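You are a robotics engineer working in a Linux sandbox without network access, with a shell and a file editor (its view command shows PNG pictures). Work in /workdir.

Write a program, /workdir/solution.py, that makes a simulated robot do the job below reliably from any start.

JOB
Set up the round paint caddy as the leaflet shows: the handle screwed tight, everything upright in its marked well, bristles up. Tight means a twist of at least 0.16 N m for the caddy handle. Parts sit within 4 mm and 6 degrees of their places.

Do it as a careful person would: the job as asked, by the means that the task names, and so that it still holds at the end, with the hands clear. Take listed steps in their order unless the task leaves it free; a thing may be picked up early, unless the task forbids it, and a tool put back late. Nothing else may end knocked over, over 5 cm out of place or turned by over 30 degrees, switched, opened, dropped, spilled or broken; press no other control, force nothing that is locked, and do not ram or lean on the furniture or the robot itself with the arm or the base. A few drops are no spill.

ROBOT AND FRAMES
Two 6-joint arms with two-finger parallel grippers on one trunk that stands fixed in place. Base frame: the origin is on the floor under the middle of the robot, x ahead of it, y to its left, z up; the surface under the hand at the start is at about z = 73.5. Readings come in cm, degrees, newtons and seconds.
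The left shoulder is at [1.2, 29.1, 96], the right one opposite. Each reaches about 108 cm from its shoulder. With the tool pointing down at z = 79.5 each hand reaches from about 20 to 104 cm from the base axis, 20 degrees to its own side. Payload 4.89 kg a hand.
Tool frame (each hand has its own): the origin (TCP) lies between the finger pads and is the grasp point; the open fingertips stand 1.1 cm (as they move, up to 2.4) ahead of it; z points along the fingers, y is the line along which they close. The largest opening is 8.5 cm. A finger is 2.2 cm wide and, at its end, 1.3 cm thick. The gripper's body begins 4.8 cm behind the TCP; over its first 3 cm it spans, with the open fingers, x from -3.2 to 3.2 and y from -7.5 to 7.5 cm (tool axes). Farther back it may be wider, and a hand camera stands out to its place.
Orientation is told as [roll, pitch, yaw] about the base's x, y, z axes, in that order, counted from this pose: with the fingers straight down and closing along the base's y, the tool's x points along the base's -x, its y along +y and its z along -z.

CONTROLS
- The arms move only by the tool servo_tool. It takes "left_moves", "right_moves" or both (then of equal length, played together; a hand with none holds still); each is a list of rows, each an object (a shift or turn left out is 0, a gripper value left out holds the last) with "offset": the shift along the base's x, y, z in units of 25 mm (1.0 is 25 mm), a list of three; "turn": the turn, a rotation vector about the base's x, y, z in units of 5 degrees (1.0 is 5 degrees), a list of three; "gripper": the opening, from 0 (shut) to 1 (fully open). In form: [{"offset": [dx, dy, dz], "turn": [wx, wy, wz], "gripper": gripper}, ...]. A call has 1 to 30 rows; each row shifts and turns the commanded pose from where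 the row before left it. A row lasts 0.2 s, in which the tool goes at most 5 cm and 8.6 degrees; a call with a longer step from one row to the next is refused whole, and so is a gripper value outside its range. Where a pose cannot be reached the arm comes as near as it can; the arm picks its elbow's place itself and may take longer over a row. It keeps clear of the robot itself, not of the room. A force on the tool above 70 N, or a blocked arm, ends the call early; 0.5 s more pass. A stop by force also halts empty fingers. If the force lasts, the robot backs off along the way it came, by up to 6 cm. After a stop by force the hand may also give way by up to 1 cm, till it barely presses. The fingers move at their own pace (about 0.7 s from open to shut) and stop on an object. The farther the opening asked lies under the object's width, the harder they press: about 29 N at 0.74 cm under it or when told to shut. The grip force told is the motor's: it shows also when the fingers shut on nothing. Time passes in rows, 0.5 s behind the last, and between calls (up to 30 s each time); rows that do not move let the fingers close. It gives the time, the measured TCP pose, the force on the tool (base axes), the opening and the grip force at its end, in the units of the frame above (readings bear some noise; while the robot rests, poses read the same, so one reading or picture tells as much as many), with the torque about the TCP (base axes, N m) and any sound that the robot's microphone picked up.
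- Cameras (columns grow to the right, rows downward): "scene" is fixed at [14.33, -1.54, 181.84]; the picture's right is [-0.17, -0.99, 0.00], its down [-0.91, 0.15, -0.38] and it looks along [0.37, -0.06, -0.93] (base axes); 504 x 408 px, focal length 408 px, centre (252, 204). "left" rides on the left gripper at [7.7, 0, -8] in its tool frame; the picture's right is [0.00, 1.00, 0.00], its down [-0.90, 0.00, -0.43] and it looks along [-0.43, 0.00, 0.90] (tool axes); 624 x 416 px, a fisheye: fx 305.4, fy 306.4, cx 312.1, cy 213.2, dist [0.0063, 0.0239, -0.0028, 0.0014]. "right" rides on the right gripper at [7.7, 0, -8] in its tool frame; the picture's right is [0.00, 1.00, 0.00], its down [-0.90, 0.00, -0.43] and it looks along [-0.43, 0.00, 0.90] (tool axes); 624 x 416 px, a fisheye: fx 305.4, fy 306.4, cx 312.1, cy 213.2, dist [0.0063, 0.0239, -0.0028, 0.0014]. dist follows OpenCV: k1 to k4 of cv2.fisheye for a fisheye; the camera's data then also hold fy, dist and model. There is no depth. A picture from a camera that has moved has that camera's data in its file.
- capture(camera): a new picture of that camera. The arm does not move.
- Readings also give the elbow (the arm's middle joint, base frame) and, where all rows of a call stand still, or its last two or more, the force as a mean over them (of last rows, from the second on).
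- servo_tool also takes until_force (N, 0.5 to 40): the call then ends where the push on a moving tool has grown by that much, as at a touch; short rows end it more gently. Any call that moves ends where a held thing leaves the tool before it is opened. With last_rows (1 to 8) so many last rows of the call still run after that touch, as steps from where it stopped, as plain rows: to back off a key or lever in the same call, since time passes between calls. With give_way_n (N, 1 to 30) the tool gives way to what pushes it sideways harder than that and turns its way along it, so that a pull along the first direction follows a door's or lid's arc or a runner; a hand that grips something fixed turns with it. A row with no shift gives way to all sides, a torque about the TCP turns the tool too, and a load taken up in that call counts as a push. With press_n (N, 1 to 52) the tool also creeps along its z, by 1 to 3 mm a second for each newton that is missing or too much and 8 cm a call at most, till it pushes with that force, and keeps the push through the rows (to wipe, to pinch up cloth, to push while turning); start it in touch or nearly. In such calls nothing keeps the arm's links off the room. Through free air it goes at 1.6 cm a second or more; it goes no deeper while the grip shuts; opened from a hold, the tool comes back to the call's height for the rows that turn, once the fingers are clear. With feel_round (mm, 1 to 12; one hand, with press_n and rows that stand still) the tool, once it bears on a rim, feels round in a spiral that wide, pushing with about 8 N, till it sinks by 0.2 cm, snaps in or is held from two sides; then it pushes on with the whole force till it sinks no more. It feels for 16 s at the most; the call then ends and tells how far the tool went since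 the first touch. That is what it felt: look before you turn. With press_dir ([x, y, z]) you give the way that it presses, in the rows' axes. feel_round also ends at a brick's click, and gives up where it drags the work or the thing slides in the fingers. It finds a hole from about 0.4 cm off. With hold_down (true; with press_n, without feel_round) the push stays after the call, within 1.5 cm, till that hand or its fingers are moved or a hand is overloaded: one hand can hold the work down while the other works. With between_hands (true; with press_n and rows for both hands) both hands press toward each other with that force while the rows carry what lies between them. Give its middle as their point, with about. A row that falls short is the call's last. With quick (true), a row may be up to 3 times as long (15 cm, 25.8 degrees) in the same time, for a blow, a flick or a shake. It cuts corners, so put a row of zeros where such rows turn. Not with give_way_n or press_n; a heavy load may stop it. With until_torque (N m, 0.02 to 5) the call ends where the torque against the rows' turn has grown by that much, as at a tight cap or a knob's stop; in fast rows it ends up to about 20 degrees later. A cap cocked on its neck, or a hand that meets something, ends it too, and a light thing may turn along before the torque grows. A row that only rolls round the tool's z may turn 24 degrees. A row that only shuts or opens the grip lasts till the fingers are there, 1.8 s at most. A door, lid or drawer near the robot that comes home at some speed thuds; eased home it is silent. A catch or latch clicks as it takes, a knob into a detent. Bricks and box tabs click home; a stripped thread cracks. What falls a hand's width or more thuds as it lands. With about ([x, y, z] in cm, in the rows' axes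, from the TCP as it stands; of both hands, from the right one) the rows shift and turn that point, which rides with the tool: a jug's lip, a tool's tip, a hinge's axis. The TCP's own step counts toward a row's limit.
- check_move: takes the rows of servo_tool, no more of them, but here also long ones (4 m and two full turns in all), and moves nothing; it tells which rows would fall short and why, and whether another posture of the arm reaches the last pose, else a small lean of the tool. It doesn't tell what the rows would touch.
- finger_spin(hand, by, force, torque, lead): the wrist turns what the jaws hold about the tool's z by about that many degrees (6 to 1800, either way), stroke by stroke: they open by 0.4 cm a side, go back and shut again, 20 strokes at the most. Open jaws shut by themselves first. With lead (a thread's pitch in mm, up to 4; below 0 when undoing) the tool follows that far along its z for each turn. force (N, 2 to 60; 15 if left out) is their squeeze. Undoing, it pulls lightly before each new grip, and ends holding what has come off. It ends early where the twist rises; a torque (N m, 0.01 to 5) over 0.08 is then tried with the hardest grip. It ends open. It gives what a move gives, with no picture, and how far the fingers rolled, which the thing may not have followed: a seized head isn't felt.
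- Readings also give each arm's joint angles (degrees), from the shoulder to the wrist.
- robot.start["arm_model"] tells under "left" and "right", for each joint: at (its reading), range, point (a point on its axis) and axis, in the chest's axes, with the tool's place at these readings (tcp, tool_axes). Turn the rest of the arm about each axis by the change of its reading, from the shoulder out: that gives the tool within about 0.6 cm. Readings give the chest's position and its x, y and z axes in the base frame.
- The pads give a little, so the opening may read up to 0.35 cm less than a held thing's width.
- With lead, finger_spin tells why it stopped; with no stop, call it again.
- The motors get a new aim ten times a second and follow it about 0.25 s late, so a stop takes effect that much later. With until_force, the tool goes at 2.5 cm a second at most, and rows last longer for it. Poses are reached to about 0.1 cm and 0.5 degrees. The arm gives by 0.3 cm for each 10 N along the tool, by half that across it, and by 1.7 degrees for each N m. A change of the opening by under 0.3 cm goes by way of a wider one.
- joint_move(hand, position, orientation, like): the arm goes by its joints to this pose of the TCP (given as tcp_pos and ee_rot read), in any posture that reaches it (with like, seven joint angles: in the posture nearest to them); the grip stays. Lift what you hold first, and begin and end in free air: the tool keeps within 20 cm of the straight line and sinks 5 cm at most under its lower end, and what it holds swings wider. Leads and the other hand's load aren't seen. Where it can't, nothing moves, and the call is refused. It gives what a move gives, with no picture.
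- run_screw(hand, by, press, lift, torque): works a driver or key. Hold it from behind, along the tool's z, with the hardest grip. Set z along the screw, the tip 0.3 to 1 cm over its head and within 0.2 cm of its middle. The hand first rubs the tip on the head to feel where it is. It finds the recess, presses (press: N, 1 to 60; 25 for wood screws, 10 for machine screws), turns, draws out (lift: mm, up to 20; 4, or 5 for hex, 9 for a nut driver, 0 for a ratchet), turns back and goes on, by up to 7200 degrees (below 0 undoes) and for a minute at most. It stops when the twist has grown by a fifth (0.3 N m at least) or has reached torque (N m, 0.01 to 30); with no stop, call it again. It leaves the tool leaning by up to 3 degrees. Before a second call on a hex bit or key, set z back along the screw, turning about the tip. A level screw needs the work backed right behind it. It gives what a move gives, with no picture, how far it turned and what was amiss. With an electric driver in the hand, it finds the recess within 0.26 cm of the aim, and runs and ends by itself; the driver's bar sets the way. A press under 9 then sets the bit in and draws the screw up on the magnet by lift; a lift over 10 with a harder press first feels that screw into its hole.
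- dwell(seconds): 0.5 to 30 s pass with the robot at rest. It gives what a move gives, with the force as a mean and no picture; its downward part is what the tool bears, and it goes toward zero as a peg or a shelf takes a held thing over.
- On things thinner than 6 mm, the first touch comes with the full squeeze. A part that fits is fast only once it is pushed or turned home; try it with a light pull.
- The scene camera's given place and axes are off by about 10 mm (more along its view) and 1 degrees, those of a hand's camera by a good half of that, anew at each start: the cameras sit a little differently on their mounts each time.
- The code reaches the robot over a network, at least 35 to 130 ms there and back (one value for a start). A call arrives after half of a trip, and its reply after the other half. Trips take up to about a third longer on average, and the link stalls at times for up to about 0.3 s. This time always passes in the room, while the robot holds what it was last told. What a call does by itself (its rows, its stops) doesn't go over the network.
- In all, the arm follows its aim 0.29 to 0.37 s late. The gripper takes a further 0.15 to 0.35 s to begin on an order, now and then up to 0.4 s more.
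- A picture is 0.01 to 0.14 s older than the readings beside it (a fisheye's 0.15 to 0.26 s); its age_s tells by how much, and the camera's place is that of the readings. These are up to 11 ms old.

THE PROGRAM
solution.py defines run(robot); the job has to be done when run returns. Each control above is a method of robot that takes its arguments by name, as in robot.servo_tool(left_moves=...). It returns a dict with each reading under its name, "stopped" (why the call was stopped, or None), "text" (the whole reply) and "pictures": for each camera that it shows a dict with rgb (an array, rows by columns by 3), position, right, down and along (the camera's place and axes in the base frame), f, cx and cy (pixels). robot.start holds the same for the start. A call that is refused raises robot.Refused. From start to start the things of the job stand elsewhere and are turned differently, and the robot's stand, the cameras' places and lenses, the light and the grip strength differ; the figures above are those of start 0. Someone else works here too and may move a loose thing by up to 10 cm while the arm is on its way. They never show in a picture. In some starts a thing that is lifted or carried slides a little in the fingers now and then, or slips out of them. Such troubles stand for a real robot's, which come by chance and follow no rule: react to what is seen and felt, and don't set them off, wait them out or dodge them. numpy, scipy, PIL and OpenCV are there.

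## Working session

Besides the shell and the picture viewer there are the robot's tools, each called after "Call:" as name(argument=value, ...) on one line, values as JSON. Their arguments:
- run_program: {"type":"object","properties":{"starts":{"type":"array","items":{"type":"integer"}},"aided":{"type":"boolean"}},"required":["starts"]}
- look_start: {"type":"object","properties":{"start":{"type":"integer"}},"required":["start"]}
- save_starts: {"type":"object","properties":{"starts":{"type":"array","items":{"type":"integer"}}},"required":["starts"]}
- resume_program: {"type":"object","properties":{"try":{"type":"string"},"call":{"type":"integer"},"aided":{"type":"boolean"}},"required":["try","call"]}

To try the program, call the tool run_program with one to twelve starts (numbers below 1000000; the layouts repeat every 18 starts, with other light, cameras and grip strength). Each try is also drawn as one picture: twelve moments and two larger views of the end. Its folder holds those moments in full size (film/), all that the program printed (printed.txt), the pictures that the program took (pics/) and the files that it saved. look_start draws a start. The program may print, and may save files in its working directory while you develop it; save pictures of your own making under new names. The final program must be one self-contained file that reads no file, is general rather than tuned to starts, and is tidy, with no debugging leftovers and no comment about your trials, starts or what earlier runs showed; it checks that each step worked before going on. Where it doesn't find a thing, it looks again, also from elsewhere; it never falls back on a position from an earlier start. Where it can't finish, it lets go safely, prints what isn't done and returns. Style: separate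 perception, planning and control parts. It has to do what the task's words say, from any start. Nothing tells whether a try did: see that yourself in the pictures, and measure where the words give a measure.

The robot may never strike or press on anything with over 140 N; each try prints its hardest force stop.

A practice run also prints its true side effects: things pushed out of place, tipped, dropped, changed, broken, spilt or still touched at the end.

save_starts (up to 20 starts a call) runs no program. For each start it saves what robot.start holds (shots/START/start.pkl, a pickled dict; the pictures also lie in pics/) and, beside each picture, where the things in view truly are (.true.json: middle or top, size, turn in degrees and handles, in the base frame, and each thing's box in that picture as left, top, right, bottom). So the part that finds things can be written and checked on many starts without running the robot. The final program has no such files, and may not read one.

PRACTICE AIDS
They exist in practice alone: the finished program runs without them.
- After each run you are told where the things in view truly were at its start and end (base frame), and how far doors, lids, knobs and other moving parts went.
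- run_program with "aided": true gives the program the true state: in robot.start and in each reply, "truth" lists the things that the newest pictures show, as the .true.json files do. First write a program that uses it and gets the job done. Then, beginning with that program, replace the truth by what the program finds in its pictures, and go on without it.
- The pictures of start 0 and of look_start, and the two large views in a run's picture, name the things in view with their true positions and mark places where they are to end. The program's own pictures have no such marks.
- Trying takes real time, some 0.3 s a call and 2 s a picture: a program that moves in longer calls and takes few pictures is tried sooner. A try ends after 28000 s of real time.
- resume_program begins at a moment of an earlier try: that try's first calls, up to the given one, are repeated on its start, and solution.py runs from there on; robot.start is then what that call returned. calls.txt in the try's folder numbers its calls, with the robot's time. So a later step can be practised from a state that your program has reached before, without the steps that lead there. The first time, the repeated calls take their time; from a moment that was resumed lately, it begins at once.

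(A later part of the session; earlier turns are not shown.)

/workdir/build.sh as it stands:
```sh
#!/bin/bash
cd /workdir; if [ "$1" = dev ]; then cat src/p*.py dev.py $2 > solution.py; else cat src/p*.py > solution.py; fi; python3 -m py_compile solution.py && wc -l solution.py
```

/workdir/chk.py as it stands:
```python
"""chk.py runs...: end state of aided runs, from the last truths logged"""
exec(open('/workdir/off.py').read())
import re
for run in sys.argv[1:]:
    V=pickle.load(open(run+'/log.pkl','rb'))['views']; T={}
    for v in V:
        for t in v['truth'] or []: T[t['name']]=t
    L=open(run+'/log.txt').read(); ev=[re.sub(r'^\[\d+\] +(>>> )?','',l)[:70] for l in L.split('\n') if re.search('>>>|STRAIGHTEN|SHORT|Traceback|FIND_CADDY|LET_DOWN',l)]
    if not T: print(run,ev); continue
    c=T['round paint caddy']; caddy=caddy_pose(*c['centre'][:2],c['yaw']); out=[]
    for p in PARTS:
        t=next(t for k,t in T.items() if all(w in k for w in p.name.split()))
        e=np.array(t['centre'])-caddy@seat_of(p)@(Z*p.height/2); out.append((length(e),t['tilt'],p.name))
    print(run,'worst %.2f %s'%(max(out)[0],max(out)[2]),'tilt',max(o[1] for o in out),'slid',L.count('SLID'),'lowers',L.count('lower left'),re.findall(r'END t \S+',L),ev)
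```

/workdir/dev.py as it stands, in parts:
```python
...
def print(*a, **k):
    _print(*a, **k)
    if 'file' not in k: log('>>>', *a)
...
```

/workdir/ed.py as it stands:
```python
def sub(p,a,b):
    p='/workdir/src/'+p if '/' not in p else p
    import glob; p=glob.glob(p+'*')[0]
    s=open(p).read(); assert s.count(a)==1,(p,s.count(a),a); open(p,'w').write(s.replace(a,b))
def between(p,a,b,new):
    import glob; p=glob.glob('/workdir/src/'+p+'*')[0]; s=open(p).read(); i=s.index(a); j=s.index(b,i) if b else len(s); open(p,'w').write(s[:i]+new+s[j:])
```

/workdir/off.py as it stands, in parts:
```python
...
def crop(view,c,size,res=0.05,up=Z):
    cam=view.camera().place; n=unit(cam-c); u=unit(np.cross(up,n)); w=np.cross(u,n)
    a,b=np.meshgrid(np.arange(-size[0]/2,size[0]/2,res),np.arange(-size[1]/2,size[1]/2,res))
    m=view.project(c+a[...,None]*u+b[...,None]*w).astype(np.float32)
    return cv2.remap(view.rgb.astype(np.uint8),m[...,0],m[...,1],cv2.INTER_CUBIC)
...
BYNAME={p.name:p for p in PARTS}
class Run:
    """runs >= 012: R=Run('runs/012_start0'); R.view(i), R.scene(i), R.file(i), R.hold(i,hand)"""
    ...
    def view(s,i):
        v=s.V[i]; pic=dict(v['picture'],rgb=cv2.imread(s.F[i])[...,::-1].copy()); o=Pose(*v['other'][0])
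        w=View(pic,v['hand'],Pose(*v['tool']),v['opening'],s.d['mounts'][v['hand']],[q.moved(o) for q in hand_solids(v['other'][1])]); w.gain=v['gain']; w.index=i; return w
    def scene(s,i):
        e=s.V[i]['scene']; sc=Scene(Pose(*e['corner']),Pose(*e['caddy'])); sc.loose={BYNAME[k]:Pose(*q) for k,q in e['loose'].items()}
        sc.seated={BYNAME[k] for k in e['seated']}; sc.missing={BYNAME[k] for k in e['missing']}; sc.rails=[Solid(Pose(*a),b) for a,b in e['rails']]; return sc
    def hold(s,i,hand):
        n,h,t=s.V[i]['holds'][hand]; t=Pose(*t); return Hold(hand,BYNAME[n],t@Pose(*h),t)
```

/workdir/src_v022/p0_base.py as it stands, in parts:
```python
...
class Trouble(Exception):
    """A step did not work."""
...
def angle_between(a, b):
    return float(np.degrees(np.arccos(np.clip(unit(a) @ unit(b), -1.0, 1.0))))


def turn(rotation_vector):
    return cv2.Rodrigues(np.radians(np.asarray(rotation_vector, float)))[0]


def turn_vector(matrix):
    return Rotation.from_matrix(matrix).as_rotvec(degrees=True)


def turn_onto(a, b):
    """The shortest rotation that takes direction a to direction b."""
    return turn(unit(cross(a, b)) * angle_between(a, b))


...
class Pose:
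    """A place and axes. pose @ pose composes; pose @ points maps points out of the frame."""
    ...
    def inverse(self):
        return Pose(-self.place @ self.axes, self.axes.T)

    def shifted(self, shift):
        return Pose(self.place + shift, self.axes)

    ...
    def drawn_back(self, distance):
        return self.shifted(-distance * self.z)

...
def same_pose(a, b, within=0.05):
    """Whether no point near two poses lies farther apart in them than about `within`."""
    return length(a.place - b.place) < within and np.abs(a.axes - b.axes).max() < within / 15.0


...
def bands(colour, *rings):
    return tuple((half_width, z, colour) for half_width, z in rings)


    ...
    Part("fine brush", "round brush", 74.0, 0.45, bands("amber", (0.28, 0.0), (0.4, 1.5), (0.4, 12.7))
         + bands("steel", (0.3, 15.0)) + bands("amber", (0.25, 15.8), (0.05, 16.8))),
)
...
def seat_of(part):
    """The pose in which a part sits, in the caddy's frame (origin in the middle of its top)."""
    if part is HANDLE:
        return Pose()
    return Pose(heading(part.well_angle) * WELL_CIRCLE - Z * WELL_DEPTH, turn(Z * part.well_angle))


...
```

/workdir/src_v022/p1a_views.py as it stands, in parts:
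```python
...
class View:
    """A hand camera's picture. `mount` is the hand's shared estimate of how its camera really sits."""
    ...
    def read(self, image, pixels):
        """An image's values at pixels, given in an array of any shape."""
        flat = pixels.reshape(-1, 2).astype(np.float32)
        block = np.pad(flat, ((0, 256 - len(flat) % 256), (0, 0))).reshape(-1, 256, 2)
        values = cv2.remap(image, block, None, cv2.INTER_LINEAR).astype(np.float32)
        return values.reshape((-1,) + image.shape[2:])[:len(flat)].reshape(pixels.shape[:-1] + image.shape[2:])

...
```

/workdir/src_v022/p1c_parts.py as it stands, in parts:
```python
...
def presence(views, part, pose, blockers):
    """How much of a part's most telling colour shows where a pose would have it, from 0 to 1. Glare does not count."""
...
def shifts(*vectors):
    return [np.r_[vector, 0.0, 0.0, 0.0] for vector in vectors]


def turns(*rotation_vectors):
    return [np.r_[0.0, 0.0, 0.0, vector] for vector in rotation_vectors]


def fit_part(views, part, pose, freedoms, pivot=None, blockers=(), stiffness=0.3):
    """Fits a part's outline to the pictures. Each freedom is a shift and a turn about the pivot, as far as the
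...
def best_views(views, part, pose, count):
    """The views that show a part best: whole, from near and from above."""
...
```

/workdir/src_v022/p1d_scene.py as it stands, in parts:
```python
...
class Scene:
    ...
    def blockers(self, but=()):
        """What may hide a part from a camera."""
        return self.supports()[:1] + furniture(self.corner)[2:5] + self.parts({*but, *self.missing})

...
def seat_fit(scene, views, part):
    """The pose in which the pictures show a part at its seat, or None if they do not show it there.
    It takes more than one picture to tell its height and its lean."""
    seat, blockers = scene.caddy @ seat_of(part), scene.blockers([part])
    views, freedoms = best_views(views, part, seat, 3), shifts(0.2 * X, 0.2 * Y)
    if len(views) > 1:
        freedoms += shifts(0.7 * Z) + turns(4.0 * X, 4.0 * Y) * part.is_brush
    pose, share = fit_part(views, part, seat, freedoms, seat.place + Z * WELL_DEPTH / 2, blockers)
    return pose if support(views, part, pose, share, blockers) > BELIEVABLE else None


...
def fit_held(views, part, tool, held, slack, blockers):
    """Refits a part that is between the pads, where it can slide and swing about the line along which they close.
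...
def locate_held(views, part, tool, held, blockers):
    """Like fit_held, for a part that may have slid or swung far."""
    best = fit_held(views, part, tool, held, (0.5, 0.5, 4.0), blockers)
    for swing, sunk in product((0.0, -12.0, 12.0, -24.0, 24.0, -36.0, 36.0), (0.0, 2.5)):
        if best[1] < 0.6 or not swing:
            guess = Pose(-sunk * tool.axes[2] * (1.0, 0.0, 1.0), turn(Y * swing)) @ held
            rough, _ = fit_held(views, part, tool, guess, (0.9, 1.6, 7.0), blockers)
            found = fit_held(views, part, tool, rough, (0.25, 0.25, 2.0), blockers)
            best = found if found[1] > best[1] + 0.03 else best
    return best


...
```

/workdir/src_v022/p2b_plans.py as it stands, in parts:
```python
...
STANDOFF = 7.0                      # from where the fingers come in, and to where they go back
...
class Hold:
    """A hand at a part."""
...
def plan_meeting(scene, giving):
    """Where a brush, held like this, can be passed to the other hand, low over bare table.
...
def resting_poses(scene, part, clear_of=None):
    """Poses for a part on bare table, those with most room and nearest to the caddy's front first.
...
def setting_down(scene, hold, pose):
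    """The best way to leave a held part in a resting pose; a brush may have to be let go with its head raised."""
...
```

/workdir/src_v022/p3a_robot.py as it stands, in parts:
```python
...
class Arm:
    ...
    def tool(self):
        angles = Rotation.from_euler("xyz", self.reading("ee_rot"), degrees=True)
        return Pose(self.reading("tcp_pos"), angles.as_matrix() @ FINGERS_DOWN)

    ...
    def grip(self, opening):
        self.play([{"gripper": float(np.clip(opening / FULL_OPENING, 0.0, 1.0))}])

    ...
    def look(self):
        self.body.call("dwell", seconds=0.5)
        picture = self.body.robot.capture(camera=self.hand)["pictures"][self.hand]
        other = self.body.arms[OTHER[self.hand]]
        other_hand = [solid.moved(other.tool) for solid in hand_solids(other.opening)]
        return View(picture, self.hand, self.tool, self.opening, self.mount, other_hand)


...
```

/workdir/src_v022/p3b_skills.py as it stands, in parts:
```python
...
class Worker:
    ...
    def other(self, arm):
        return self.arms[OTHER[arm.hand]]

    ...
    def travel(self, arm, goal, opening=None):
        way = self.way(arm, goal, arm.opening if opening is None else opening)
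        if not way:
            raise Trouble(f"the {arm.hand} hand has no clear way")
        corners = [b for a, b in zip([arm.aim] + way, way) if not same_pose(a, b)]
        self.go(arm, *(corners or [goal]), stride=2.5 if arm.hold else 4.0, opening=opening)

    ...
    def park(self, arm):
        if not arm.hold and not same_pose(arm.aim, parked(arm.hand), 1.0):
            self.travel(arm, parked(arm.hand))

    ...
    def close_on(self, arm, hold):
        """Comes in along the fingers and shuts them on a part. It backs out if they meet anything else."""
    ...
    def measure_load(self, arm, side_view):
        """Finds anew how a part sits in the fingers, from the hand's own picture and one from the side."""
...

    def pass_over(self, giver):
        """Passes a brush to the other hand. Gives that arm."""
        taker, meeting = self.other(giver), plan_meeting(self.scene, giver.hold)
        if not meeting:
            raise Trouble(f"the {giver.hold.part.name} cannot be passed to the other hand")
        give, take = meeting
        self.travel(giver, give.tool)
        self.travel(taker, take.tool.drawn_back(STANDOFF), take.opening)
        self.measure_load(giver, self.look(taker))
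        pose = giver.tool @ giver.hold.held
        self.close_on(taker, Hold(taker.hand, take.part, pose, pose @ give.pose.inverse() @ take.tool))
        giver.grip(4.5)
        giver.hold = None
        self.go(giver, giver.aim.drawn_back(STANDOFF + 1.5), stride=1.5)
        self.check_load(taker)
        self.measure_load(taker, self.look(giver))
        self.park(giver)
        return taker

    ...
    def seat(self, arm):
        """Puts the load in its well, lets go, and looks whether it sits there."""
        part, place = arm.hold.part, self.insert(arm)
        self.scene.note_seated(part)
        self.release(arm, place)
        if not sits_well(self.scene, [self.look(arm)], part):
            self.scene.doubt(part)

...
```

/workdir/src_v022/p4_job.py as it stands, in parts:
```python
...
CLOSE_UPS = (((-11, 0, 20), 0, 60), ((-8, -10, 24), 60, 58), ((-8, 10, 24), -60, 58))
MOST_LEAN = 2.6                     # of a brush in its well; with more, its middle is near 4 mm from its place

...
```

```bash
cd /workdir && grep -B5 -A8 "did not get hold" runs/023_start196/log.txt runs/023_start197/log.txt -h | cut -c1-240
```

```text
[294] PLAN wide brush  left lean 90 cost 1.8  t 622.3 cpu 47 mem 317 18:32
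[298]  recheck v59 missing [] [ 63.54 -21.47  75.12] moved [0.01 0.13 0.  ] q 0.88 TRUE [63.5, -21.5, 75.1] tilt 90 yaw -7.0
[304]  grip l [ 63.82 -19.07  76.84] [ -0.5   0.2 -96.4] F[-0.7  0.3 -0.6] o1.61 width 1.60 err [ 0.02 -0.   -0.06]
[307] PASS_OVER
[314]   held v62,61 LOCATE foot [8.38 0.   3.17] d [2.4  0.   1.43] swing -3.5 share 0.41 mid [55.32 23.92 87.96] [56.49 24.88 85.86] TRUE [53.7, 24.0, 84.9] tilt 105 yaw -69.0
[322] >>> Trying again: the fingers did not get hold of the wide brush.
[322] PUT_AWAY
[323] SET_DOWN
[331]  recheck v64 missing [] [55.35 24.75 73.92] moved [ 0.04 -3.13  0.  ] q 0.87 TRUE [55.4, 24.7, 73.9] tilt 90 yaw 0.0
[331] PLAN wide brush  left lean 90 cost 3.5  t 697.7 cpu 52 mem 317 18:33
[334]  recheck v65 missing [] [55.36 24.73 73.92] moved [ 0.01 -0.02  0.  ] q 0.85 TRUE [55.4, 24.7, 73.9] tilt 90 yaw 0.0
[340]  grip l [55.34 27.13 76.  ] [  0.    0.3 -90.1] F[-0.1  0.1  0.3] o1.59 width 1.60 err [ 0.   -0.02 -0.07]
[343] PASS_OVER
[349]   held v68,67 LOCATE foot [5.98 0.   2.06] d [-0.01  0.   -0.05] swing 0.5 share 0.67 mid [55.32 23.8  87.98] [55.3  23.8  87.96] TRUE [55.3, 23.8, 88.0] tilt 55 yaw -69.0
--
[370] SET_DOWN
[375]   stop servo_tool stopped in row 23 (right hand): the force on the tool changed by as mu [] r [65.33 14.8  76.13] [  0.1  15.1 -90.3] F[-0.1  0.2  1.7] o1.62 
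[379]  recheck v74 missing [] [65.42 12.84 73.92] moved [-0.28 -0.07  0.  ] q 0.79 TRUE [65.4, 12.9, 73.9] tilt 90 yaw 2.0
[379] PLAN narrow brush  left lean 90 cost 3.3  t 793.2 cpu 53 mem 304 18:34
[383]  recheck v75 missing [] [65.36 12.97 73.92] moved [-0.03  0.14  0.  ] q 0.86 TRUE [65.4, 12.9, 73.9] tilt 90 yaw 2.0
[391] >>> Trying again: the fingers did not get hold of the narrow brush.
[403]  seat narrow brush v76,77,78,79 None sh 0.25 pr 0.48 [82.65 -9.73 83.1 ] TRUE [61.0, 10.3, 73.9] tilt 90 yaw -1.0
[403]  recheck v76,77,78,79 missing ['narrow brush']
[403]  find_missing v76,77,78,79 missing [] {'narrow brush': ([61.1, 10.3, 73.9], np.float64(0.01))}
[403] PLAN narrow brush  left lean 90 cost 4.4  t 838.7 cpu 57 mem 304 18:34
[407]  recheck v80 missing [] [61.02 10.31 73.85] moved [0.   0.02 0.  ] q 0.82 TRUE [61.0, 10.3, 73.9] tilt 90 yaw -1.0
[411]  grip l [61.04 12.71 75.97] [  0.4  -0.4 -91. ] F[0.1 0.1 0.2] o1.6 width 1.60 err [-0.01 -0.02 -0.02]
[414] PASS_OVER
[420]   held v83,82 LOCATE foot [ 6.02 -0.    2.2 ] d [ 0.01 -0.    0.07] swing -0.7 share 0.62 mid [65.33  8.8  88.07] [65.31  8.81 88.08] TRUE [65.3, 8.8, 88.1] tilt 35 yaw 59.0
```

```bash
cd /workdir && export OMP_NUM_THREADS=1 OPENBLAS_NUM_THREADS=1; cat > /tmp/b.py <<'EOF'
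exec(open('/workdir/off.py').read())
R=Run('runs/023_start192'); part=BYNAME['fine brush']; V=[R.view(i) for i in range(101,106)]; sc=R.scene(101); seat=sc.caddy@seat_of(part)
B=best_views(V,part,seat,3); print([v.index for v in B])
bl=sc.blockers([part])
for n in (3,4,5):
  B=best_views(V,part,seat,n)
  pose,share=fit_part(B,part,seat,shifts(0.2*X,0.2*Y,0.7*Z)+turns(4*X,4*Y),seat.place+Z*1.6,bl)
  print(pose.place-seat.place,angle_between(pose.z,Z),pose@(Z*8.4),share,[round(presence([v],part,pose,bl),2) for v in B])
ims=[]
for v in V:
    w=View.__new__(View); w.__dict__=dict(v.__dict__); w.rgb=v.rgb.copy(); ims.append(crop(w,pose@(Z*9),(8,20),0.035))
cv2.imwrite('v/a.png',np.hstack(ims)[...,::-1])
EOF
python3 /tmp/b.py; grep -h "seat fine" runs/02[23]*/log.txt | grep -E "v[0-9]+,[0-9]+" | cut -c1-200
```

```text
[101, 103, 102]
[ 0.08 -0.19  0.25] 2.9901916285281644 [57.01 12.12 83.34] 0.7589743589743589 [np.float32(0.35), np.float32(0.42), np.float32(0.29)]
[ 0.08 -0.19  0.21] 2.985145588235308 [57.01 12.12 83.3 ] 0.7299270072992701 [np.float32(0.36), np.float32(0.45), np.float32(0.29), np.float32(0.75)]
[ 0.1  -0.13  0.19] 2.8346267957552183 [57.03 12.15 83.28] 0.7241379310344828 [np.float32(0.38), np.float32(0.48), np.float32(0.29), np.float32(0.76), np.float32(0.93)]
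[419]  seat fine brush v84,85,86,87 (array([0.01, 0.05, 0.21]), 'lean 0.2') sh 0.73 pr 0.73 [77.49 -3.64 83.1 ] TRUE [77.5, -3.6, 83.1] tilt 0 yaw 79.0
[434]  seat fine brush v88,89,90,91,92 (array([-0.01,  0.03,  0.03]), 'lean 0.2') sh 0.76 pr 0.78 [77.49 -3.64 83.1 ] TRUE [77.5, -3.6, 83.1] tilt 0 yaw 79.0
[431]  seat fine brush v89,90,91,92 (array([-0.06, -0.13,  0.27]), 'lean 2.0') sh 0.60 pr 0.70 [70.06  1.66 83.1 ] TRUE [70.0, 1.9, 83.1] tilt 2 yaw -125.0
[446]  seat fine brush v93,94,95,96,97 (array([-0.03, -0.07,  0.35]), 'lean 1.7') sh 0.63 pr 0.67 [70.06  1.66 83.1 ] TRUE [70.0, 1.9, 83.1] tilt 2 yaw -125.0
[473]  seat fine brush v99,100,101,102 (array([0.05, 0.06, 0.3 ]), 'lean 2.9') sh 0.72 pr 0.75 [82.57  6.42 83.1 ] TRUE [82.4, 6.1, 83.1] tilt 3 yaw -105.0
[488]  seat fine brush v103,104,105,106,107 (array([0.03, 0.06, 0.36]), 'lean 3.0') sh 0.68 pr 0.75 [82.57  6.42 83.1 ] TRUE [82.4, 6.1, 83.1] tilt 3 yaw -105.0
[513]  seat fine brush v108,109,110,111,112 (array([0.03, 0.01, 0.28]), 'lean 0.1') sh 0.74 pr 0.74 [82.57  6.42 83.1 ] TRUE [82.6, 6.4, 83.1] tilt 0 yaw -101.0
[430]  seat fine brush v84,85,86,87 (array([ 0.01, -0.06,  0.13]), 'lean 0.8') sh 0.63 pr 0.72 [67.25 13.83 83.1 ] TRUE [67.4, 13.8, 83.1] tilt 0 yaw -51.0
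[445]  seat fine brush v88,89,90,91,92 (array([-0.01, -0.16,  0.02]), 'lean 0.7') sh 0.68 pr 0.62 [67.25 13.83 83.1 ] TRUE [67.4, 13.8, 83.1] tilt 0 yaw -51.0
[586]  seat fine brush v117,118,119,120,121 (array([-0.09,  0.03,  0.27]), 'lean 0.4') sh 0.80 pr 0.59 [60.95 -4.97 83.1 ] TRUE [60.9, -5.0, 83.1] tilt 1 yaw -30.0
[540]  seat fine brush v98,99,100,101,102 (array([ 0.02, -0.02,  0.1 ]), 'lean 0.3') sh 0.74 pr 0.78 [ 91.09 -11.39  83.1 ] TRUE [91.1, -11.4, 83.1] tilt 0 yaw 72.0
[514]  seat fine brush v101,102,103,104,105 None sh 0.76 pr 0.35 [57.02 11.88 83.1 ] TRUE [57.0, 12.2, 83.1] tilt 2 yaw -134.0
[526]  seat fine brush v106,107,108,109 (array([ 0.15, -0.11,  0.25]), 'lean 2.6') sh 0.68 pr 0.80 [57.02 11.88 83.1 ] TRUE [57.0, 12.2, 83.1] tilt 2 yaw -134.0
[541]  seat fine brush v110,111,112,113,114 None sh 0.74 pr 0.33 [57.02 11.88 83.1 ] TRUE [57.0, 12.2, 83.1] tilt 2 yaw -134.0
[553]  seat fine brush v115,116,117,118 (array([ 0.14, -0.11,  0.24]), 'lean 2.7') sh 0.67 pr 0.80 [57.02 11.88 83.1 ] TRUE [57.0, 12.2, 83.1] tilt 2 yaw -134.0
[568]  seat fine brush v119,120,121,122,123 None sh 0.78 pr 0.33 [57.02 11.88 83.1 ] TRUE [57.0, 12.2, 83.1] tilt 2 yaw -134.0
[580]  seat fine brush v124,125,126,127 (array([ 0.12, -0.12,  0.23]), 'lean 2.6') sh 0.68 pr 0.82 [57.02 11.88 83.1 ] TRUE [57.0, 12.2, 83.1] tilt 2 yaw -134.0
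[595]  seat fine brush v128,129,130,131,132 None sh 0.77 pr 0.34 [57.02 11.88 83.1 ] TRUE [57.0, 12.2, 83.1] tilt 2 yaw -134.0
[607]  seat fine brush v133,134,135,136 (array([ 0.07, -0.09,  0.26]), 'lean 2.5') sh 0.65 pr 0.84 [57.02 11.88 83.1 ] TRUE [57.0, 12.2, 83.1] tilt 2 yaw -134.0
[622]  seat fine brush v137,138,139,140,141 None sh 0.76 pr 0.38 [57.02 11.88 83.1 ] TRUE [57.0, 12.2, 83.1] tilt 2 yaw -134.0
[473]  seat fine brush v94,95,96,97,98 (array([-0.05,  0.12,  0.39]), 'lean 0.5') sh 0.67 pr 0.68 [84.44 -7.84 83.1 ] TRUE [84.4, -7.8, 83.1] tilt 0 yaw 73.0
[490]  seat fine brush v93,94,95,96,97 (array([0.02, 0.02, 0.32]), 'lean 0.5') sh 0.72 pr 0.75 [81.95 -3.67 83.1 ] TRUE [81.9, -3.7, 83.1] tilt 0 yaw 42.0
[498]  seat fine brush v96,97,98,99 (array([ 0.11, -0.08,  0.16]), 'lean 2.4') sh 0.65 pr 0.69 [71.12  0.8  83.1 ] TRUE [70.9, 1.0, 83.1] tilt 2 yaw -94.0
[513]  seat fine brush v100,101,102,103,104 (array([ 0.01, -0.05,  0.34]), 'lean 2.2') sh 0.61 pr 0.67 [71.12  0.8  83.1 ] TRUE [70.9, 1.0, 83.1] tilt 2 yaw -94.0
[532]  seat fine brush v102,103,104,105,106 (array([-0.02,  0.03,  0.26]), 'lean 0.4') sh 0.64 pr 0.77 [ 82.39 -13.82  83.1 ] TRUE [82.3, -13.7, 83.1] tilt 0 yaw 71.0
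```

View /workdir/v/a.png

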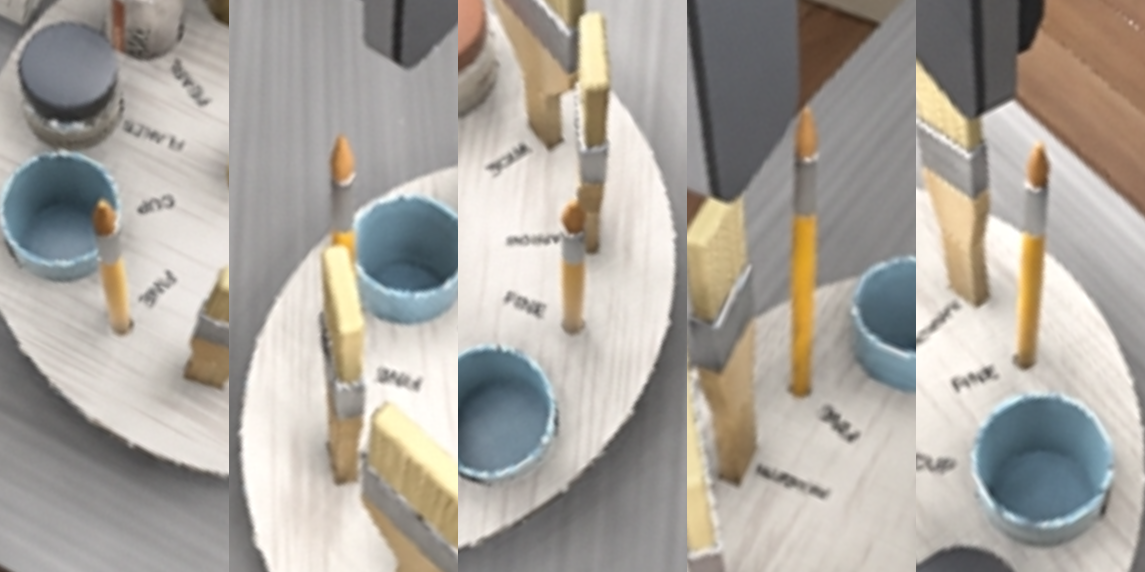

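```bash
cd /workdir && export OMP_NUM_THREADS=1 OPENBLAS_NUM_THREADS=1; cat > /tmp/e.py <<'EOF'
from ed import *
sub('p0','bands("amber", (0.25, 15.8), (0.05, 16.8))','bands("brown", (0.25, 15.8), (0.05, 16.8))')
sub('p1d','best_views(views, part, seat, 3)','best_views(views, part, seat, 5)')
sub('p1d','product((0.0, -12.0, 12.0, -24.0, 24.0, -36.0, 36.0), (0.0, 2.5))','product(sorted(np.arange(-72.0, 73.0, 12.0), key=abs), (0.0, 2.5))')
sub('p4','MOST_LEAN = 2.6 ','MOST_LEAN = 2.3 ')
between('p3b','    def pass_over(','        giver.grip(4.5)','''    def meet(self, giver):
        """Brings the free hand up to a brush in the other. Gives the hold with which it is to take it."""
        taker, part = self.other(giver), giver.hold.part
        for _ in range(3):
            meeting = plan_meeting(self.scene, giver.hold)
            if not meeting:
                break
            give, take = meeting
            self.travel(giver, give.tool)
            self.travel(taker, take.tool.drawn_back(STANDOFF), take.opening)
            self.measure_load(giver, self.look(taker))
            if same_pose(giver.hold.held, give.held, 2.2):
                pose = giver.tool @ giver.hold.held
                return Hold(taker.hand, part, pose, pose @ give.pose.inverse() @ take.tool)
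            self.park(taker)
        raise Trouble(f"the {part.name} cannot be passed to the other hand")

    def pass_over(self, giver):
        """Passes a brush to the other hand. Gives that arm."""
        taker = self.other(giver)
        self.close_on(taker, self.meet(giver))
''')
EOF
python3 /tmp/e.py; cat > /tmp/b.py <<'EOF'
exec(open('/workdir/off.py').read())
import time
R=Run('runs/023_start196'); part=BYNAME['wide brush']; V=[R.view(62),R.view(61)]; sc=R.scene(62); h=R.hold(62,'left'); t=time.time()
held,share=locate_held(V,part,V[0].tool,h.held,sc.blockers()); P=V[0].tool@held; print(held.place,turn_vector(turn_onto(h.held.z,held.z)),share,P@(Z*8.4),angle_between(P.z,Z),time.time()-t)
print(plan_meeting(sc,Hold('left',part,P,V[0].tool)))
cv2.imwrite('v/a.png',np.hstack([v.rgb for v in V])[::-1,::-1,::-1])
R=Run('runs/023_start192'); part=BYNAME['fine brush']
for a,n in ((100,1),(101,5),(106,4)):
  V=[R.view(i) for i in range(a,a+n)]; sc=R.scene(a); p=seat_fit(sc,V,part); print(p and (angle_between(p.z,Z),presence(V,part,p,sc.blockers([part]))))
EOF
python3 /tmp/b.py; grep -h "LOCATE" runs/02[23]*/log.txt | sed -E 's/.*swing (\S+) share (\S+).*/\2/' | sort | uniq -c | tr '\n' ' '
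```

```text
[ 3.47  0.   -5.58] [-0.   61.85  0.  ] 0.5461538461538461 [56.62 24.7  86.81] 115.46458680938174 2.9073128700256348
None
(0.00011459665254114654, np.float32(0.8418254))
(2.8346267957552183, np.float32(0.9631285))
(2.7096698349930177, np.float32(0.967377))
      1 0.41       2 0.49       1 0.52       2 0.54       4 0.55       4 0.56       1 0.57       1 0.58       2 0.59       1 0.60       3 0.61       1 0.62       3 0.63       3 0.64       2 0.65       4 0.66       4 0.67       6 0.68       1 0.69       3 0.70       1 0.71       2 0.72       1 0.73       2 0.75       4 0.76       4 0.77       3 0.78       2 0.79       2 0.81       1 0.83       1 0.84       1 0.85       1 0.93 
```

View /workdir/v/a.png

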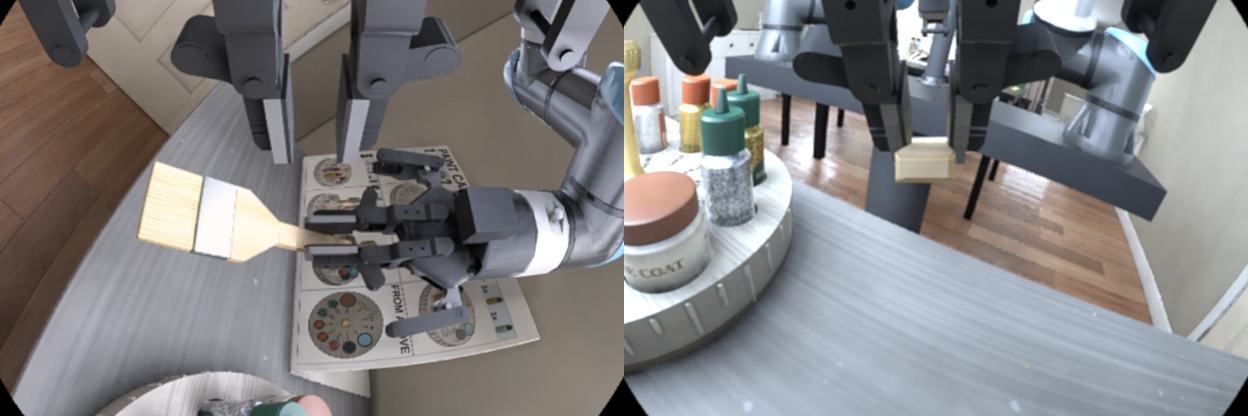

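```bash
cd /workdir && export OMP_NUM_THREADS=1 OPENBLAS_NUM_THREADS=1; cat > /tmp/e.py <<'EOF'
from ed import *
sub('p1d','''    best = fit_held(views, part, tool, held, (0.5, 0.5, 4.0), blockers)
''','''    best, pivot = fit_held(views, part, tool, held, (0.5, 0.5, 4.0), blockers), held @ (-Z * (held.place @ held.z))
''')
sub('p1d','''guess = Pose(-sunk * tool.axes[2] * (1.0, 0.0, 1.0), turn(Y * swing)) @ held''','''guess = Pose(pivot - sunk * tool.axes[2] * (1.0, 0.0, 1.0), turn(Y * swing)) @ held.shifted(-pivot)''')
EOF
python3 /tmp/e.py; python3 /tmp/b.py
```

```text
[ 3.4   0.   -1.41] [-0.   52.99  0.  ] 0.8402366863905325 [53.69 24.08 84.71] 106.85619740603751 1.8903372287750244
None
(0.00011459665254114654, np.float32(0.8418254))
(2.8346267957552183, np.float32(0.9631285))
(2.7096698349930177, np.float32(0.967377))
```

```bash
cd /workdir && export OMP_NUM_THREADS=1 OPENBLAS_NUM_THREADS=1; cat > /tmp/b.py <<'EOF'
exec(open('/workdir/off.py').read())
R=Run('runs/023_start196'); part=BYNAME['wide brush']; V=[R.view(62),R.view(61)]; sc=R.scene(62); h=R.hold(62,'left')
held,share=locate_held(V,part,V[0].tool,h.held,sc.blockers()); h=Hold('left',part,V[0].tool@held,V[0].tool)
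for p in list(resting_poses(sc,part))[:4]:
    s=setting_down(sc,h,p); print(p.place,s and (s.cost,s.pose.z,s.pose.y,s.tool.z))
EOF
python3 /tmp/b.py; ./build.sh dev
```

```text
[55.32 36.28 73.92] (np.float64(7.1935703322543265), array([ 0., -1.,  0.]), array([-1.,  0.,  0.]), array([ 0. , -0.8, -0.6]))
[55.32 19.48 73.92] None
[55.32 44.28 73.92] (np.float64(7.199903578338445), array([ 0., -1.,  0.]), array([-1.,  0.,  0.]), array([ 0. , -0.8, -0.6]))
[55.32 27.48 73.92] None
2410 solution.py
```

Call:
run_program(starts=[200,201,202,203,204,205,207], aided=true)

```text
start 200: the program ran to its end; ended at 1109 s after 578 calls; force stops 0; side effects: none; picture: runs/024_start200/film.png
truly, at the start (base frame, cm): round paint caddy middle [72.1, -0.2, 76.3], turned -87.0 degrees; sealed base coat jar middle [61.2, -19.3, 77.2], turned 74.0 degrees; sealed silver glitter bottle middle [66.8, 45.0, 79.3], turned -136.0 degrees; sealed gold glitter bottle middle [72.0, -36.7, 79.3], turned -108.0 degrees; sealed silver metallic bottle middle [71.2, -24.0, 78.6], turned 123.0 degrees; sealed gold metallic bottle middle [66.2, 21.2, 78.6], turned 80.0 degrees; sealed pearl metallic bottle middle [62.9, 27.3, 78.6], turned -119.0 degrees; sealed flake pot middle [74.1, 18.8, 76.8], turned 21.0 degrees; blue mixing beaker middle [66.6, 35.0, 76.3], turned 132.0 degrees; fine detail brush middle [91.3, -24.1, 75.1], turned 6.0 degrees; narrow chip brush middle [86.9, -24.6, 75.1], turned 6.0 degrees; wide chip brush middle [80.1, -25.3, 75.1], turned 6.0 degrees; caddy handle middle [65.5, -41.1, 79.1], turned 89.0 degrees; brass knob middle [63.0, -49.5, 74.4], turned 90.0 degrees; brass knob middle [70.0, -49.5, 74.4], turned 90.0 degrees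; easel mast middle [69.0, -55.5, 74.2], turned -90.0 degrees
truly, at the end (base frame, cm): round paint caddy middle [72.0, -0.3, 76.3], turned -87.0 degrees; sealed base coat jar middle [72.9, 9.0, 78.4], turned 88.0 degrees; sealed silver glitter bottle middle [67.2, 7.8, 80.5], turned -121.0 degrees; sealed gold glitter bottle middle [63.7, 4.1, 80.5], turned -75.0 degrees; sealed silver metallic bottle middle [62.6, -0.8, 79.8], turned -144.0 degrees; sealed gold metallic bottle middle [64.2, -5.6, 79.8], turned 54.0 degrees; sealed pearl metallic bottle middle [68.0, -8.9, 79.8], turned -84.0 degrees; sealed flake pot middle [73.4, -9.5, 78.0], turned 29.0 degrees; blue mixing beaker middle [78.5, -6.8, 77.5], turned 90.0 degrees; fine detail brush middle [81.3, -2.3, 83.1], turned 47.0 degrees; narrow chip brush middle [81.2, 1.6, 83.1], turned 102.0 degrees; wide chip brush middle [78.5, 6.5, 83.1], turned 136.0 degrees; caddy handle middle [72.0, -0.3, 83.5], turned 129.0 degrees; brass knob middle [63.0, -49.5, 74.4], turned 90.0 degrees; easel mast middle [69.0, -55.5, 74.2], turned -90.0 degrees; easel mast middle [69.0, -60.5, 74.2], turned -90.0 degrees
Trying again: the mixing beaker cannot be brought over its place.
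Trying again: the fingers did not get hold of the pearl metallic.
The caddy is set up.

start 201: the program ran to its end; ended at 970 s after 482 calls; force stops 0; side effects: none; picture: runs/024_start201/film.png
truly, at the start (base frame, cm): round paint caddy middle [74.0, 0.4, 76.3], turned -94.0 degrees; sealed base coat jar middle [67.5, -40.6, 77.2], turned -164.0 degrees; sealed silver glitter bottle middle [74.8, 42.8, 79.3], turned 55.0 degrees; sealed gold glitter bottle middle [71.9, -21.9, 79.3], turned -58.0 degrees; sealed silver metallic bottle middle [60.2, -26.1, 78.6], turned 84.0 degrees; sealed gold metallic bottle middle [67.2, 37.6, 78.6], turned 159.0 degrees; sealed pearl metallic bottle middle [60.0, 31.5, 78.6], turned -46.0 degrees; sealed flake pot middle [61.8, 21.5, 76.8], turned -106.0 degrees; blue mixing beaker middle [72.0, 26.4, 76.3], turned 69.0 degrees; fine detail brush middle [92.3, -24.0, 75.1], turned 13.0 degrees; narrow chip brush middle [87.9, -25.0, 75.1], turned 13.0 degrees; wide chip brush middle [81.3, -26.6, 75.1], turned 13.0 degrees; caddy handle middle [61.1, -18.7, 79.1], turned -76.0 degrees; brass knob middle [63.0, -49.5, 74.4], turned 90.0 degrees; leaflet middle [88.9, 37.0, 86.8], turned -90.0 degrees; brass knob middle [70.0, -49.5, 74.4], turned 90.0 degrees
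truly, at the end (base frame, cm): round paint caddy middle [74.0, 0.4, 76.3], turned -94.0 degrees; sealed base coat jar middle [75.9, 9.5, 78.4], turned -115.0 degrees; sealed silver glitter bottle middle [70.1, 9.1, 80.5], turned 65.0 degrees; sealed gold glitter bottle middle [66.2, 5.8, 80.5], turned -33.0 degrees; sealed silver metallic bottle middle [64.5, 1.0, 79.8], turned 170.0 degrees; sealed gold metallic bottle middle [65.7, -4.0, 79.8], turned 111.0 degrees; sealed pearl metallic bottle middle [69.0, -7.7, 79.8], turned -47.0 degrees; sealed flake pot middle [74.2, -9.0, 78.0], turned -136.0 degrees; blue mixing beaker middle [79.8, -6.9, 77.5], turned 48.0 degrees; fine detail brush middle [82.9, -2.8, 83.1], turned -158.0 degrees; narrow chip brush middle [83.3, 1.2, 83.1], turned 95.0 degrees; wide chip brush middle [81.3, 6.4, 83.1], turned 129.0 degrees; caddy handle middle [74.0, 0.4, 83.5], turned -56.0 degrees; brass knob middle [63.0, -49.5, 74.4], turned 90.0 degrees; easel mast middle [69.0, -55.5, 74.2], turned -90.0 degrees; easel mast middle [69.0, -60.5, 74.2], turned -90.0 degrees
The caddy is set up.

start 202: the program ran to its end; ended at 981 s after 486 calls; force stops 0; side effects: none; picture: runs/024_start202/film.png
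truly, at the start (base frame, cm): round paint caddy middle [82.1, -8.9, 76.3], turned -90.0 degrees; sealed base coat jar middle [68.2, -32.7, 77.2], turned -75.0 degrees; sealed silver glitter bottle middle [75.9, 8.7, 79.3], turned 50.0 degrees; sealed gold glitter bottle middle [65.0, -49.6, 79.3], turned -100.0 degrees; sealed silver metallic bottle middle [66.9, -41.7, 78.6], turned -12.0 degrees; sealed gold metallic bottle middle [76.7, 28.2, 78.6], turned 88.0 degrees; sealed pearl metallic bottle middle [78.1, 19.3, 78.6], turned -156.0 degrees; sealed flake pot middle [69.4, 28.9, 76.8], turned -94.0 degrees; blue mixing beaker middle [68.9, 16.0, 76.3], turned 98.0 degrees; fine detail brush middle [95.2, -41.4, 75.1], turned -17.0 degrees; narrow chip brush middle [90.9, -40.1, 75.1], turned -17.0 degrees; wide chip brush middle [84.4, -38.0, 75.1], turned -17.0 degrees; caddy handle middle [75.5, -30.0, 79.1], turned -82.0 degrees; brass knob middle [68.0, -59.5, 74.4], turned 90.0 degrees; brass knob middle [75.0, -59.5, 74.4], turned 90.0 degrees
truly, at the end (base frame, cm): round paint caddy middle [82.1, -8.8, 76.3], turned -90.0 degrees; sealed base coat jar middle [83.3, 0.6, 78.4], turned -8.0 degrees; sealed silver glitter bottle middle [77.6, -0.5, 80.5], turned 93.0 degrees; sealed gold glitter bottle middle [74.0, -4.0, 80.5], turned -41.0 degrees; sealed silver metallic bottle middle [72.6, -8.8, 79.8], turned 93.0 degrees; sealed gold metallic bottle middle [74.0, -13.6, 79.8], turned 59.0 degrees; sealed pearl metallic bottle middle [77.7, -17.1, 79.8], turned -169.0 degrees; sealed flake pot middle [82.9, -18.2, 78.0], turned -119.0 degrees; blue mixing beaker middle [88.4, -15.8, 77.5], turned 83.0 degrees; fine detail brush middle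 [91.1, -11.4, 83.1], turned 43.0 degrees; narrow chip brush middle [91.4, -7.3, 83.1], turned 99.0 degrees; wide chip brush middle [89.0, -2.5, 83.1], turned 133.0 degrees; caddy handle middle [82.1, -8.8, 83.5], turned -61.0 degrees; brass knob middle [68.0, -59.5, 74.4], turned 90.0 degrees; brass knob middle [75.0, -59.5, 74.4], turned 90.0 degrees; easel mast middle [74.0, -65.5, 74.2], turned -90.0 degrees
Trying again: the mixing beaker is no longer where it was.
The caddy is set up.

start 203: the program ran to its end; ended at 945 s after 466 calls; force stops 0; side effects: none; picture: runs/024_start203/film.png
truly, at the start (base frame, cm): round paint caddy middle [68.5, -1.0, 76.3], turned -90.0 degrees; sealed base coat jar middle [58.3, -23.1, 77.2], turned 4.0 degrees; sealed silver glitter bottle middle [60.5, 40.3, 79.3], turned 162.0 degrees; sealed gold glitter bottle middle [54.3, -40.5, 79.3], turned 7.0 degrees; sealed silver metallic bottle middle [56.0, -33.3, 78.6], turned 133.0 degrees; sealed gold metallic bottle middle [60.0, 29.7, 78.6], turned -43.0 degrees; sealed pearl metallic bottle middle [53.3, 23.8, 78.6], turned 112.0 degrees; sealed flake pot middle [61.8, 17.9, 76.8], turned 165.0 degrees; blue mixing beaker middle [68.5, 38.4, 76.3], turned 129.0 degrees; fine detail brush middle [83.9, -24.5, 75.1], turned 5.0 degrees; narrow chip brush middle [79.4, -24.8, 75.1], turned 5.0 degrees; wide chip brush middle [72.7, -25.4, 75.1], turned 5.0 degrees; caddy handle middle [80.1, -37.4, 79.1], turned -85.0 degrees; brass knob middle [58.0, -49.5, 74.4], turned 90.0 degrees; brass knob middle [65.0, -49.5, 74.4], turned 90.0 degrees; easel mast middle [64.0, -55.5, 74.2], turned -90.0 degrees
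truly, at the end (base frame, cm): round paint caddy middle [68.5, -1.0, 76.3], turned -90.0 degrees; sealed base coat jar middle [69.8, 8.3, 78.4], turned 26.0 degrees; sealed silver glitter bottle middle [64.1, 7.3, 80.5], turned 175.0 degrees; sealed gold glitter bottle middle [60.4, 3.9, 80.5], turned 5.0 degrees; sealed silver metallic bottle middle [59.0, -1.0, 79.8], turned -136.0 degrees; sealed gold metallic bottle middle [60.5, -5.9, 79.8], turned -73.0 degrees; sealed pearl metallic bottle middle [64.0, -9.4, 79.8], turned 84.0 degrees; sealed flake pot middle [69.2, -10.4, 78.0], turned 140.0 degrees; blue mixing beaker middle [74.7, -8.2, 77.5], turned 110.0 degrees; fine detail brush middle [77.6, -3.9, 83.1], turned -118.0 degrees; narrow chip brush middle [77.8, 0.4, 83.1], turned -81.0 degrees; wide chip brush middle [75.3, 5.3, 83.1], turned -47.0 degrees; caddy handle middle [68.5, -1.0, 83.5], turned -75.0 degrees; brass knob middle [58.0, -49.5, 74.4], turned 90.0 degrees; easel mast middle [64.0, -55.5, 74.2], turned -90.0 degrees; brass knob middle [65.0, -49.5, 74.4], turned 90.0 degrees
The caddy is set up.

start 204: the program ran to its end; ended at 1058 s after 523 calls; force stops 0; side effects: none; picture: runs/024_start204/film.png
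truly, at the start (base frame, cm): round paint caddy middle [61.1, 4.6, 76.3], turned -92.0 degrees; sealed base coat jar middle [60.6, -22.9, 77.2], turned -106.0 degrees; sealed silver glitter bottle middle [55.2, 31.4, 79.3], turned 147.0 degrees; sealed gold glitter bottle middle [57.8, -34.8, 79.3], turned -81.0 degrees; sealed silver metallic bottle middle [82.4, -2.9, 78.6], turned -132.0 degrees; sealed gold metallic bottle middle [65.2, 25.2, 78.6], turned -5.0 degrees; sealed pearl metallic bottle middle [63.2, 35.4, 78.6], turned -9.0 degrees; sealed flake pot middle [58.8, 23.7, 76.8], turned -116.0 degrees; blue mixing beaker middle [59.1, 43.6, 76.3], turned 2.0 degrees; fine detail brush middle [81.5, -22.7, 75.1], turned -3.0 degrees; narrow chip brush middle [77.0, -22.5, 75.1], turned -3.0 degrees; wide chip brush middle [70.2, -22.1, 75.1], turned -3.0 degrees; caddy handle middle [53.9, -13.2, 79.1], turned 16.0 degrees; brush rest middle [75.1, -21.3, 74.3], turned -93.0 degrees; leaflet middle [79.1, 41.8, 86.8], turned -89.0 degrees; brass knob middle [53.0, -44.5, 74.4], turned 90.0 degrees
truly, at the end (base frame, cm): round paint caddy middle [61.1, 4.6, 76.3], turned -92.0 degrees; sealed base coat jar middle [62.7, 13.8, 78.4], turned -72.0 degrees; sealed silver glitter bottle middle [57.1, 13.0, 80.5], turned 173.0 degrees; sealed gold glitter bottle middle [53.2, 9.7, 80.5], turned -54.0 degrees; sealed silver metallic bottle middle [51.8, 4.9, 79.8], turned -91.0 degrees; sealed gold metallic bottle middle [52.9, 0.1, 79.8], turned -40.0 degrees; sealed pearl metallic bottle middle [56.4, -3.5, 79.8], turned -9.0 degrees; sealed flake pot middle [61.6, -4.8, 78.0], turned -113.0 degrees; blue mixing beaker middle [67.1, -2.6, 77.5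], turned -20.0 degrees; fine detail brush middle [70.1, 1.7, 83.1], turned 41.0 degrees; narrow chip brush middle [70.5, 5.8, 83.1], turned -83.0 degrees; wide chip brush middle [68.3, 10.8, 83.1], turned -49.0 degrees; caddy handle middle [61.1, 4.6, 83.5], turned 39.0 degrees; brass knob middle [53.0, -44.5, 74.4], turned 90.0 degrees; easel mast middle [59.0, -50.5, 74.2], turned -90.0 degrees; easel mast middle [59.0, -55.5, 74.2], turned -90.0 degrees
Trying again: the mixing beaker is no longer where it was.
Trying again: the fine brush cannot be passed to the other hand.
The caddy is set up.

start 205: the program ran to its end; ended at 989 s after 500 calls; force stops 0; side effects: none; picture: runs/024_start205/film.png
truly, at the start (base frame, cm): round paint caddy middle [68.5, -11.0, 76.3], turned -90.0 degrees; sealed base coat jar middle [66.2, -32.6, 77.2], turned 179.0 degrees; sealed silver glitter bottle middle [52.3, 21.4, 79.3], turned 61.0 degrees; sealed gold glitter bottle middle [63.5, -46.1, 79.3], turned 174.0 degrees; sealed silver metallic bottle middle [56.2, -49.4, 78.6], turned 74.0 degrees; sealed gold metallic bottle middle [55.1, 8.0, 78.6], turned 149.0 degrees; sealed pearl metallic bottle middle [67.3, 19.4, 78.6], turned 4.0 degrees; sealed flake pot middle [59.8, 15.4, 76.8], turned -79.0 degrees; blue mixing beaker middle [60.2, 34.4, 76.3], turned 70.0 degrees; fine detail brush middle [87.0, -38.7, 75.1], turned -3.0 degrees; narrow chip brush middle [82.5, -38.5, 75.1], turned -3.0 degrees; wide chip brush middle [75.7, -38.1, 75.1], turned -3.0 degrees; caddy handle middle [59.4, -36.9, 79.1], turned 157.0 degrees; brass knob middle [58.0, -59.5, 74.4], turned 90.0 degrees; brass knob middle [65.0, -59.5, 74.4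], turned 90.0 degrees; leaflet middle [84.0, 27.3, 86.8], turned -92.0 degrees
truly, at the end (base frame, cm): round paint caddy middle [68.5, -11.0, 76.3], turned -90.0 degrees; sealed base coat jar middle [69.7, -1.6, 78.4], turned -159.0 degrees; sealed silver glitter bottle middle [64.1, -2.7, 80.5], turned 43.0 degrees; sealed gold glitter bottle middle [60.5, -6.2, 80.5], turned -157.0 degrees; sealed silver metallic bottle middle [59.1, -10.9, 79.8], turned -167.0 degrees; sealed gold metallic bottle middle [60.4, -15.8, 79.8], turned 135.0 degrees; sealed pearl metallic bottle middle [64.1, -19.4, 79.8], turned -9.0 degrees; sealed flake pot middle [69.2, -20.3, 78.0], turned -104.0 degrees; blue mixing beaker middle [74.7, -17.9, 77.5], turned 53.0 degrees; fine detail brush middle [77.4, -13.5, 83.1], turned 77.0 degrees; narrow chip brush middle [77.7, -9.5, 83.1], turned -81.0 degrees; wide chip brush middle [75.4, -4.5, 83.1], turned -47.0 degrees; caddy handle middle [68.5, -11.0, 83.5], turned -168.0 degrees; brass knob middle [58.0, -59.5, 74.4], turned 90.0 degrees; brass knob middle [65.0, -59.5, 74.4], turned 90.0 degrees; easel mast middle [64.0, -65.5, 74.2], turned -90.0 degrees
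The caddy is set up.

start 207: the program ran to its end; ended at 1183 s after 616 calls; force stops 0; side effects: none; picture: runs/024_start207/film.png
truly, at the start (base frame, cm): round paint caddy middle [82.9, -1.5, 76.3], turned 0.0 degrees; sealed base coat jar middle [64.8, -20.5, 77.2], turned -6.0 degrees; sealed silver glitter bottle middle [64.7, 24.5, 79.3], turned 90.0 degrees; sealed gold glitter bottle middle [63.1, -41.7, 79.3], turned -90.0 degrees; sealed silver metallic bottle middle [69.7, -31.2, 78.6], turned -66.0 degrees; sealed gold metallic bottle middle [74.6, 18.6, 78.6], turned 8.0 degrees; sealed pearl metallic bottle middle [71.0, 42.9, 78.6], turned 93.0 degrees; sealed flake pot middle [79.6, 29.0, 76.8], turned 33.0 degrees; blue mixing beaker middle [67.0, 33.4, 76.3], turned -158.0 degrees; fine detail brush middle [97.5, -30.1, 75.1], turned -6.0 degrees; narrow chip brush middle [93.0, -29.6, 75.1], turned -6.0 degrees; wide chip brush middle [86.3, -28.9, 75.1], turned -6.0 degrees; caddy handle middle [75.7, -24.1, 79.1], turned 128.0 degrees; brass knob middle [68.0, -49.5, 74.4], turned 90.0 degrees; brass knob middle [75.0, -49.5, 74.4], turned 90.0 degrees; brush rest middle [91.2, -28.3, 74.3], turned -96.0 degrees
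truly, at the end (base frame, cm): round paint caddy middle [82.8, -1.4, 76.3], turned -2.0 degrees; sealed base coat jar middle [73.5, 0.3, 78.4], turned -2.0 degrees; sealed silver glitter bottle middle [74.3, -5.4, 80.5], turned 26.0 degrees; sealed gold glitter bottle middle [77.6, -9.2, 80.5], turned -64.0 degrees; sealed silver metallic bottle middle [82.5, -10.8, 79.8], turned -68.0 degrees; sealed gold metallic bottle middle [87.2, -9.7, 79.8], turned 22.0 degrees; sealed pearl metallic bottle middle [90.9, -6.2, 79.8], turned 108.0 degrees; sealed flake pot middle [92.2, -1.1, 78.0], turned 5.0 degrees; blue mixing beaker middle [90.0, 4.6, 77.5], turned 165.0 degrees; fine detail brush middle [85.8, 7.6, 83.1], turned 129.0 degrees; narrow chip brush middle [81.8, 7.9, 83.1], turned -173.0 degrees; wide chip brush middle [76.8, 5.7, 83.1], turned -139.0 degrees; caddy handle middle [82.8, -1.4, 83.5], turned 149.0 degrees; brass knob middle [68.0, -49.5, 74.4], turned 90.0 degrees; easel mast middle [74.0, -55.5, 74.2], turned -90.0 degrees; easel mast middle [74.0, -60.5, 74.2], turned -90.0 degrees
Trying again: the fingers did not get hold of the narrow brush.
The caddy is set up.
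```

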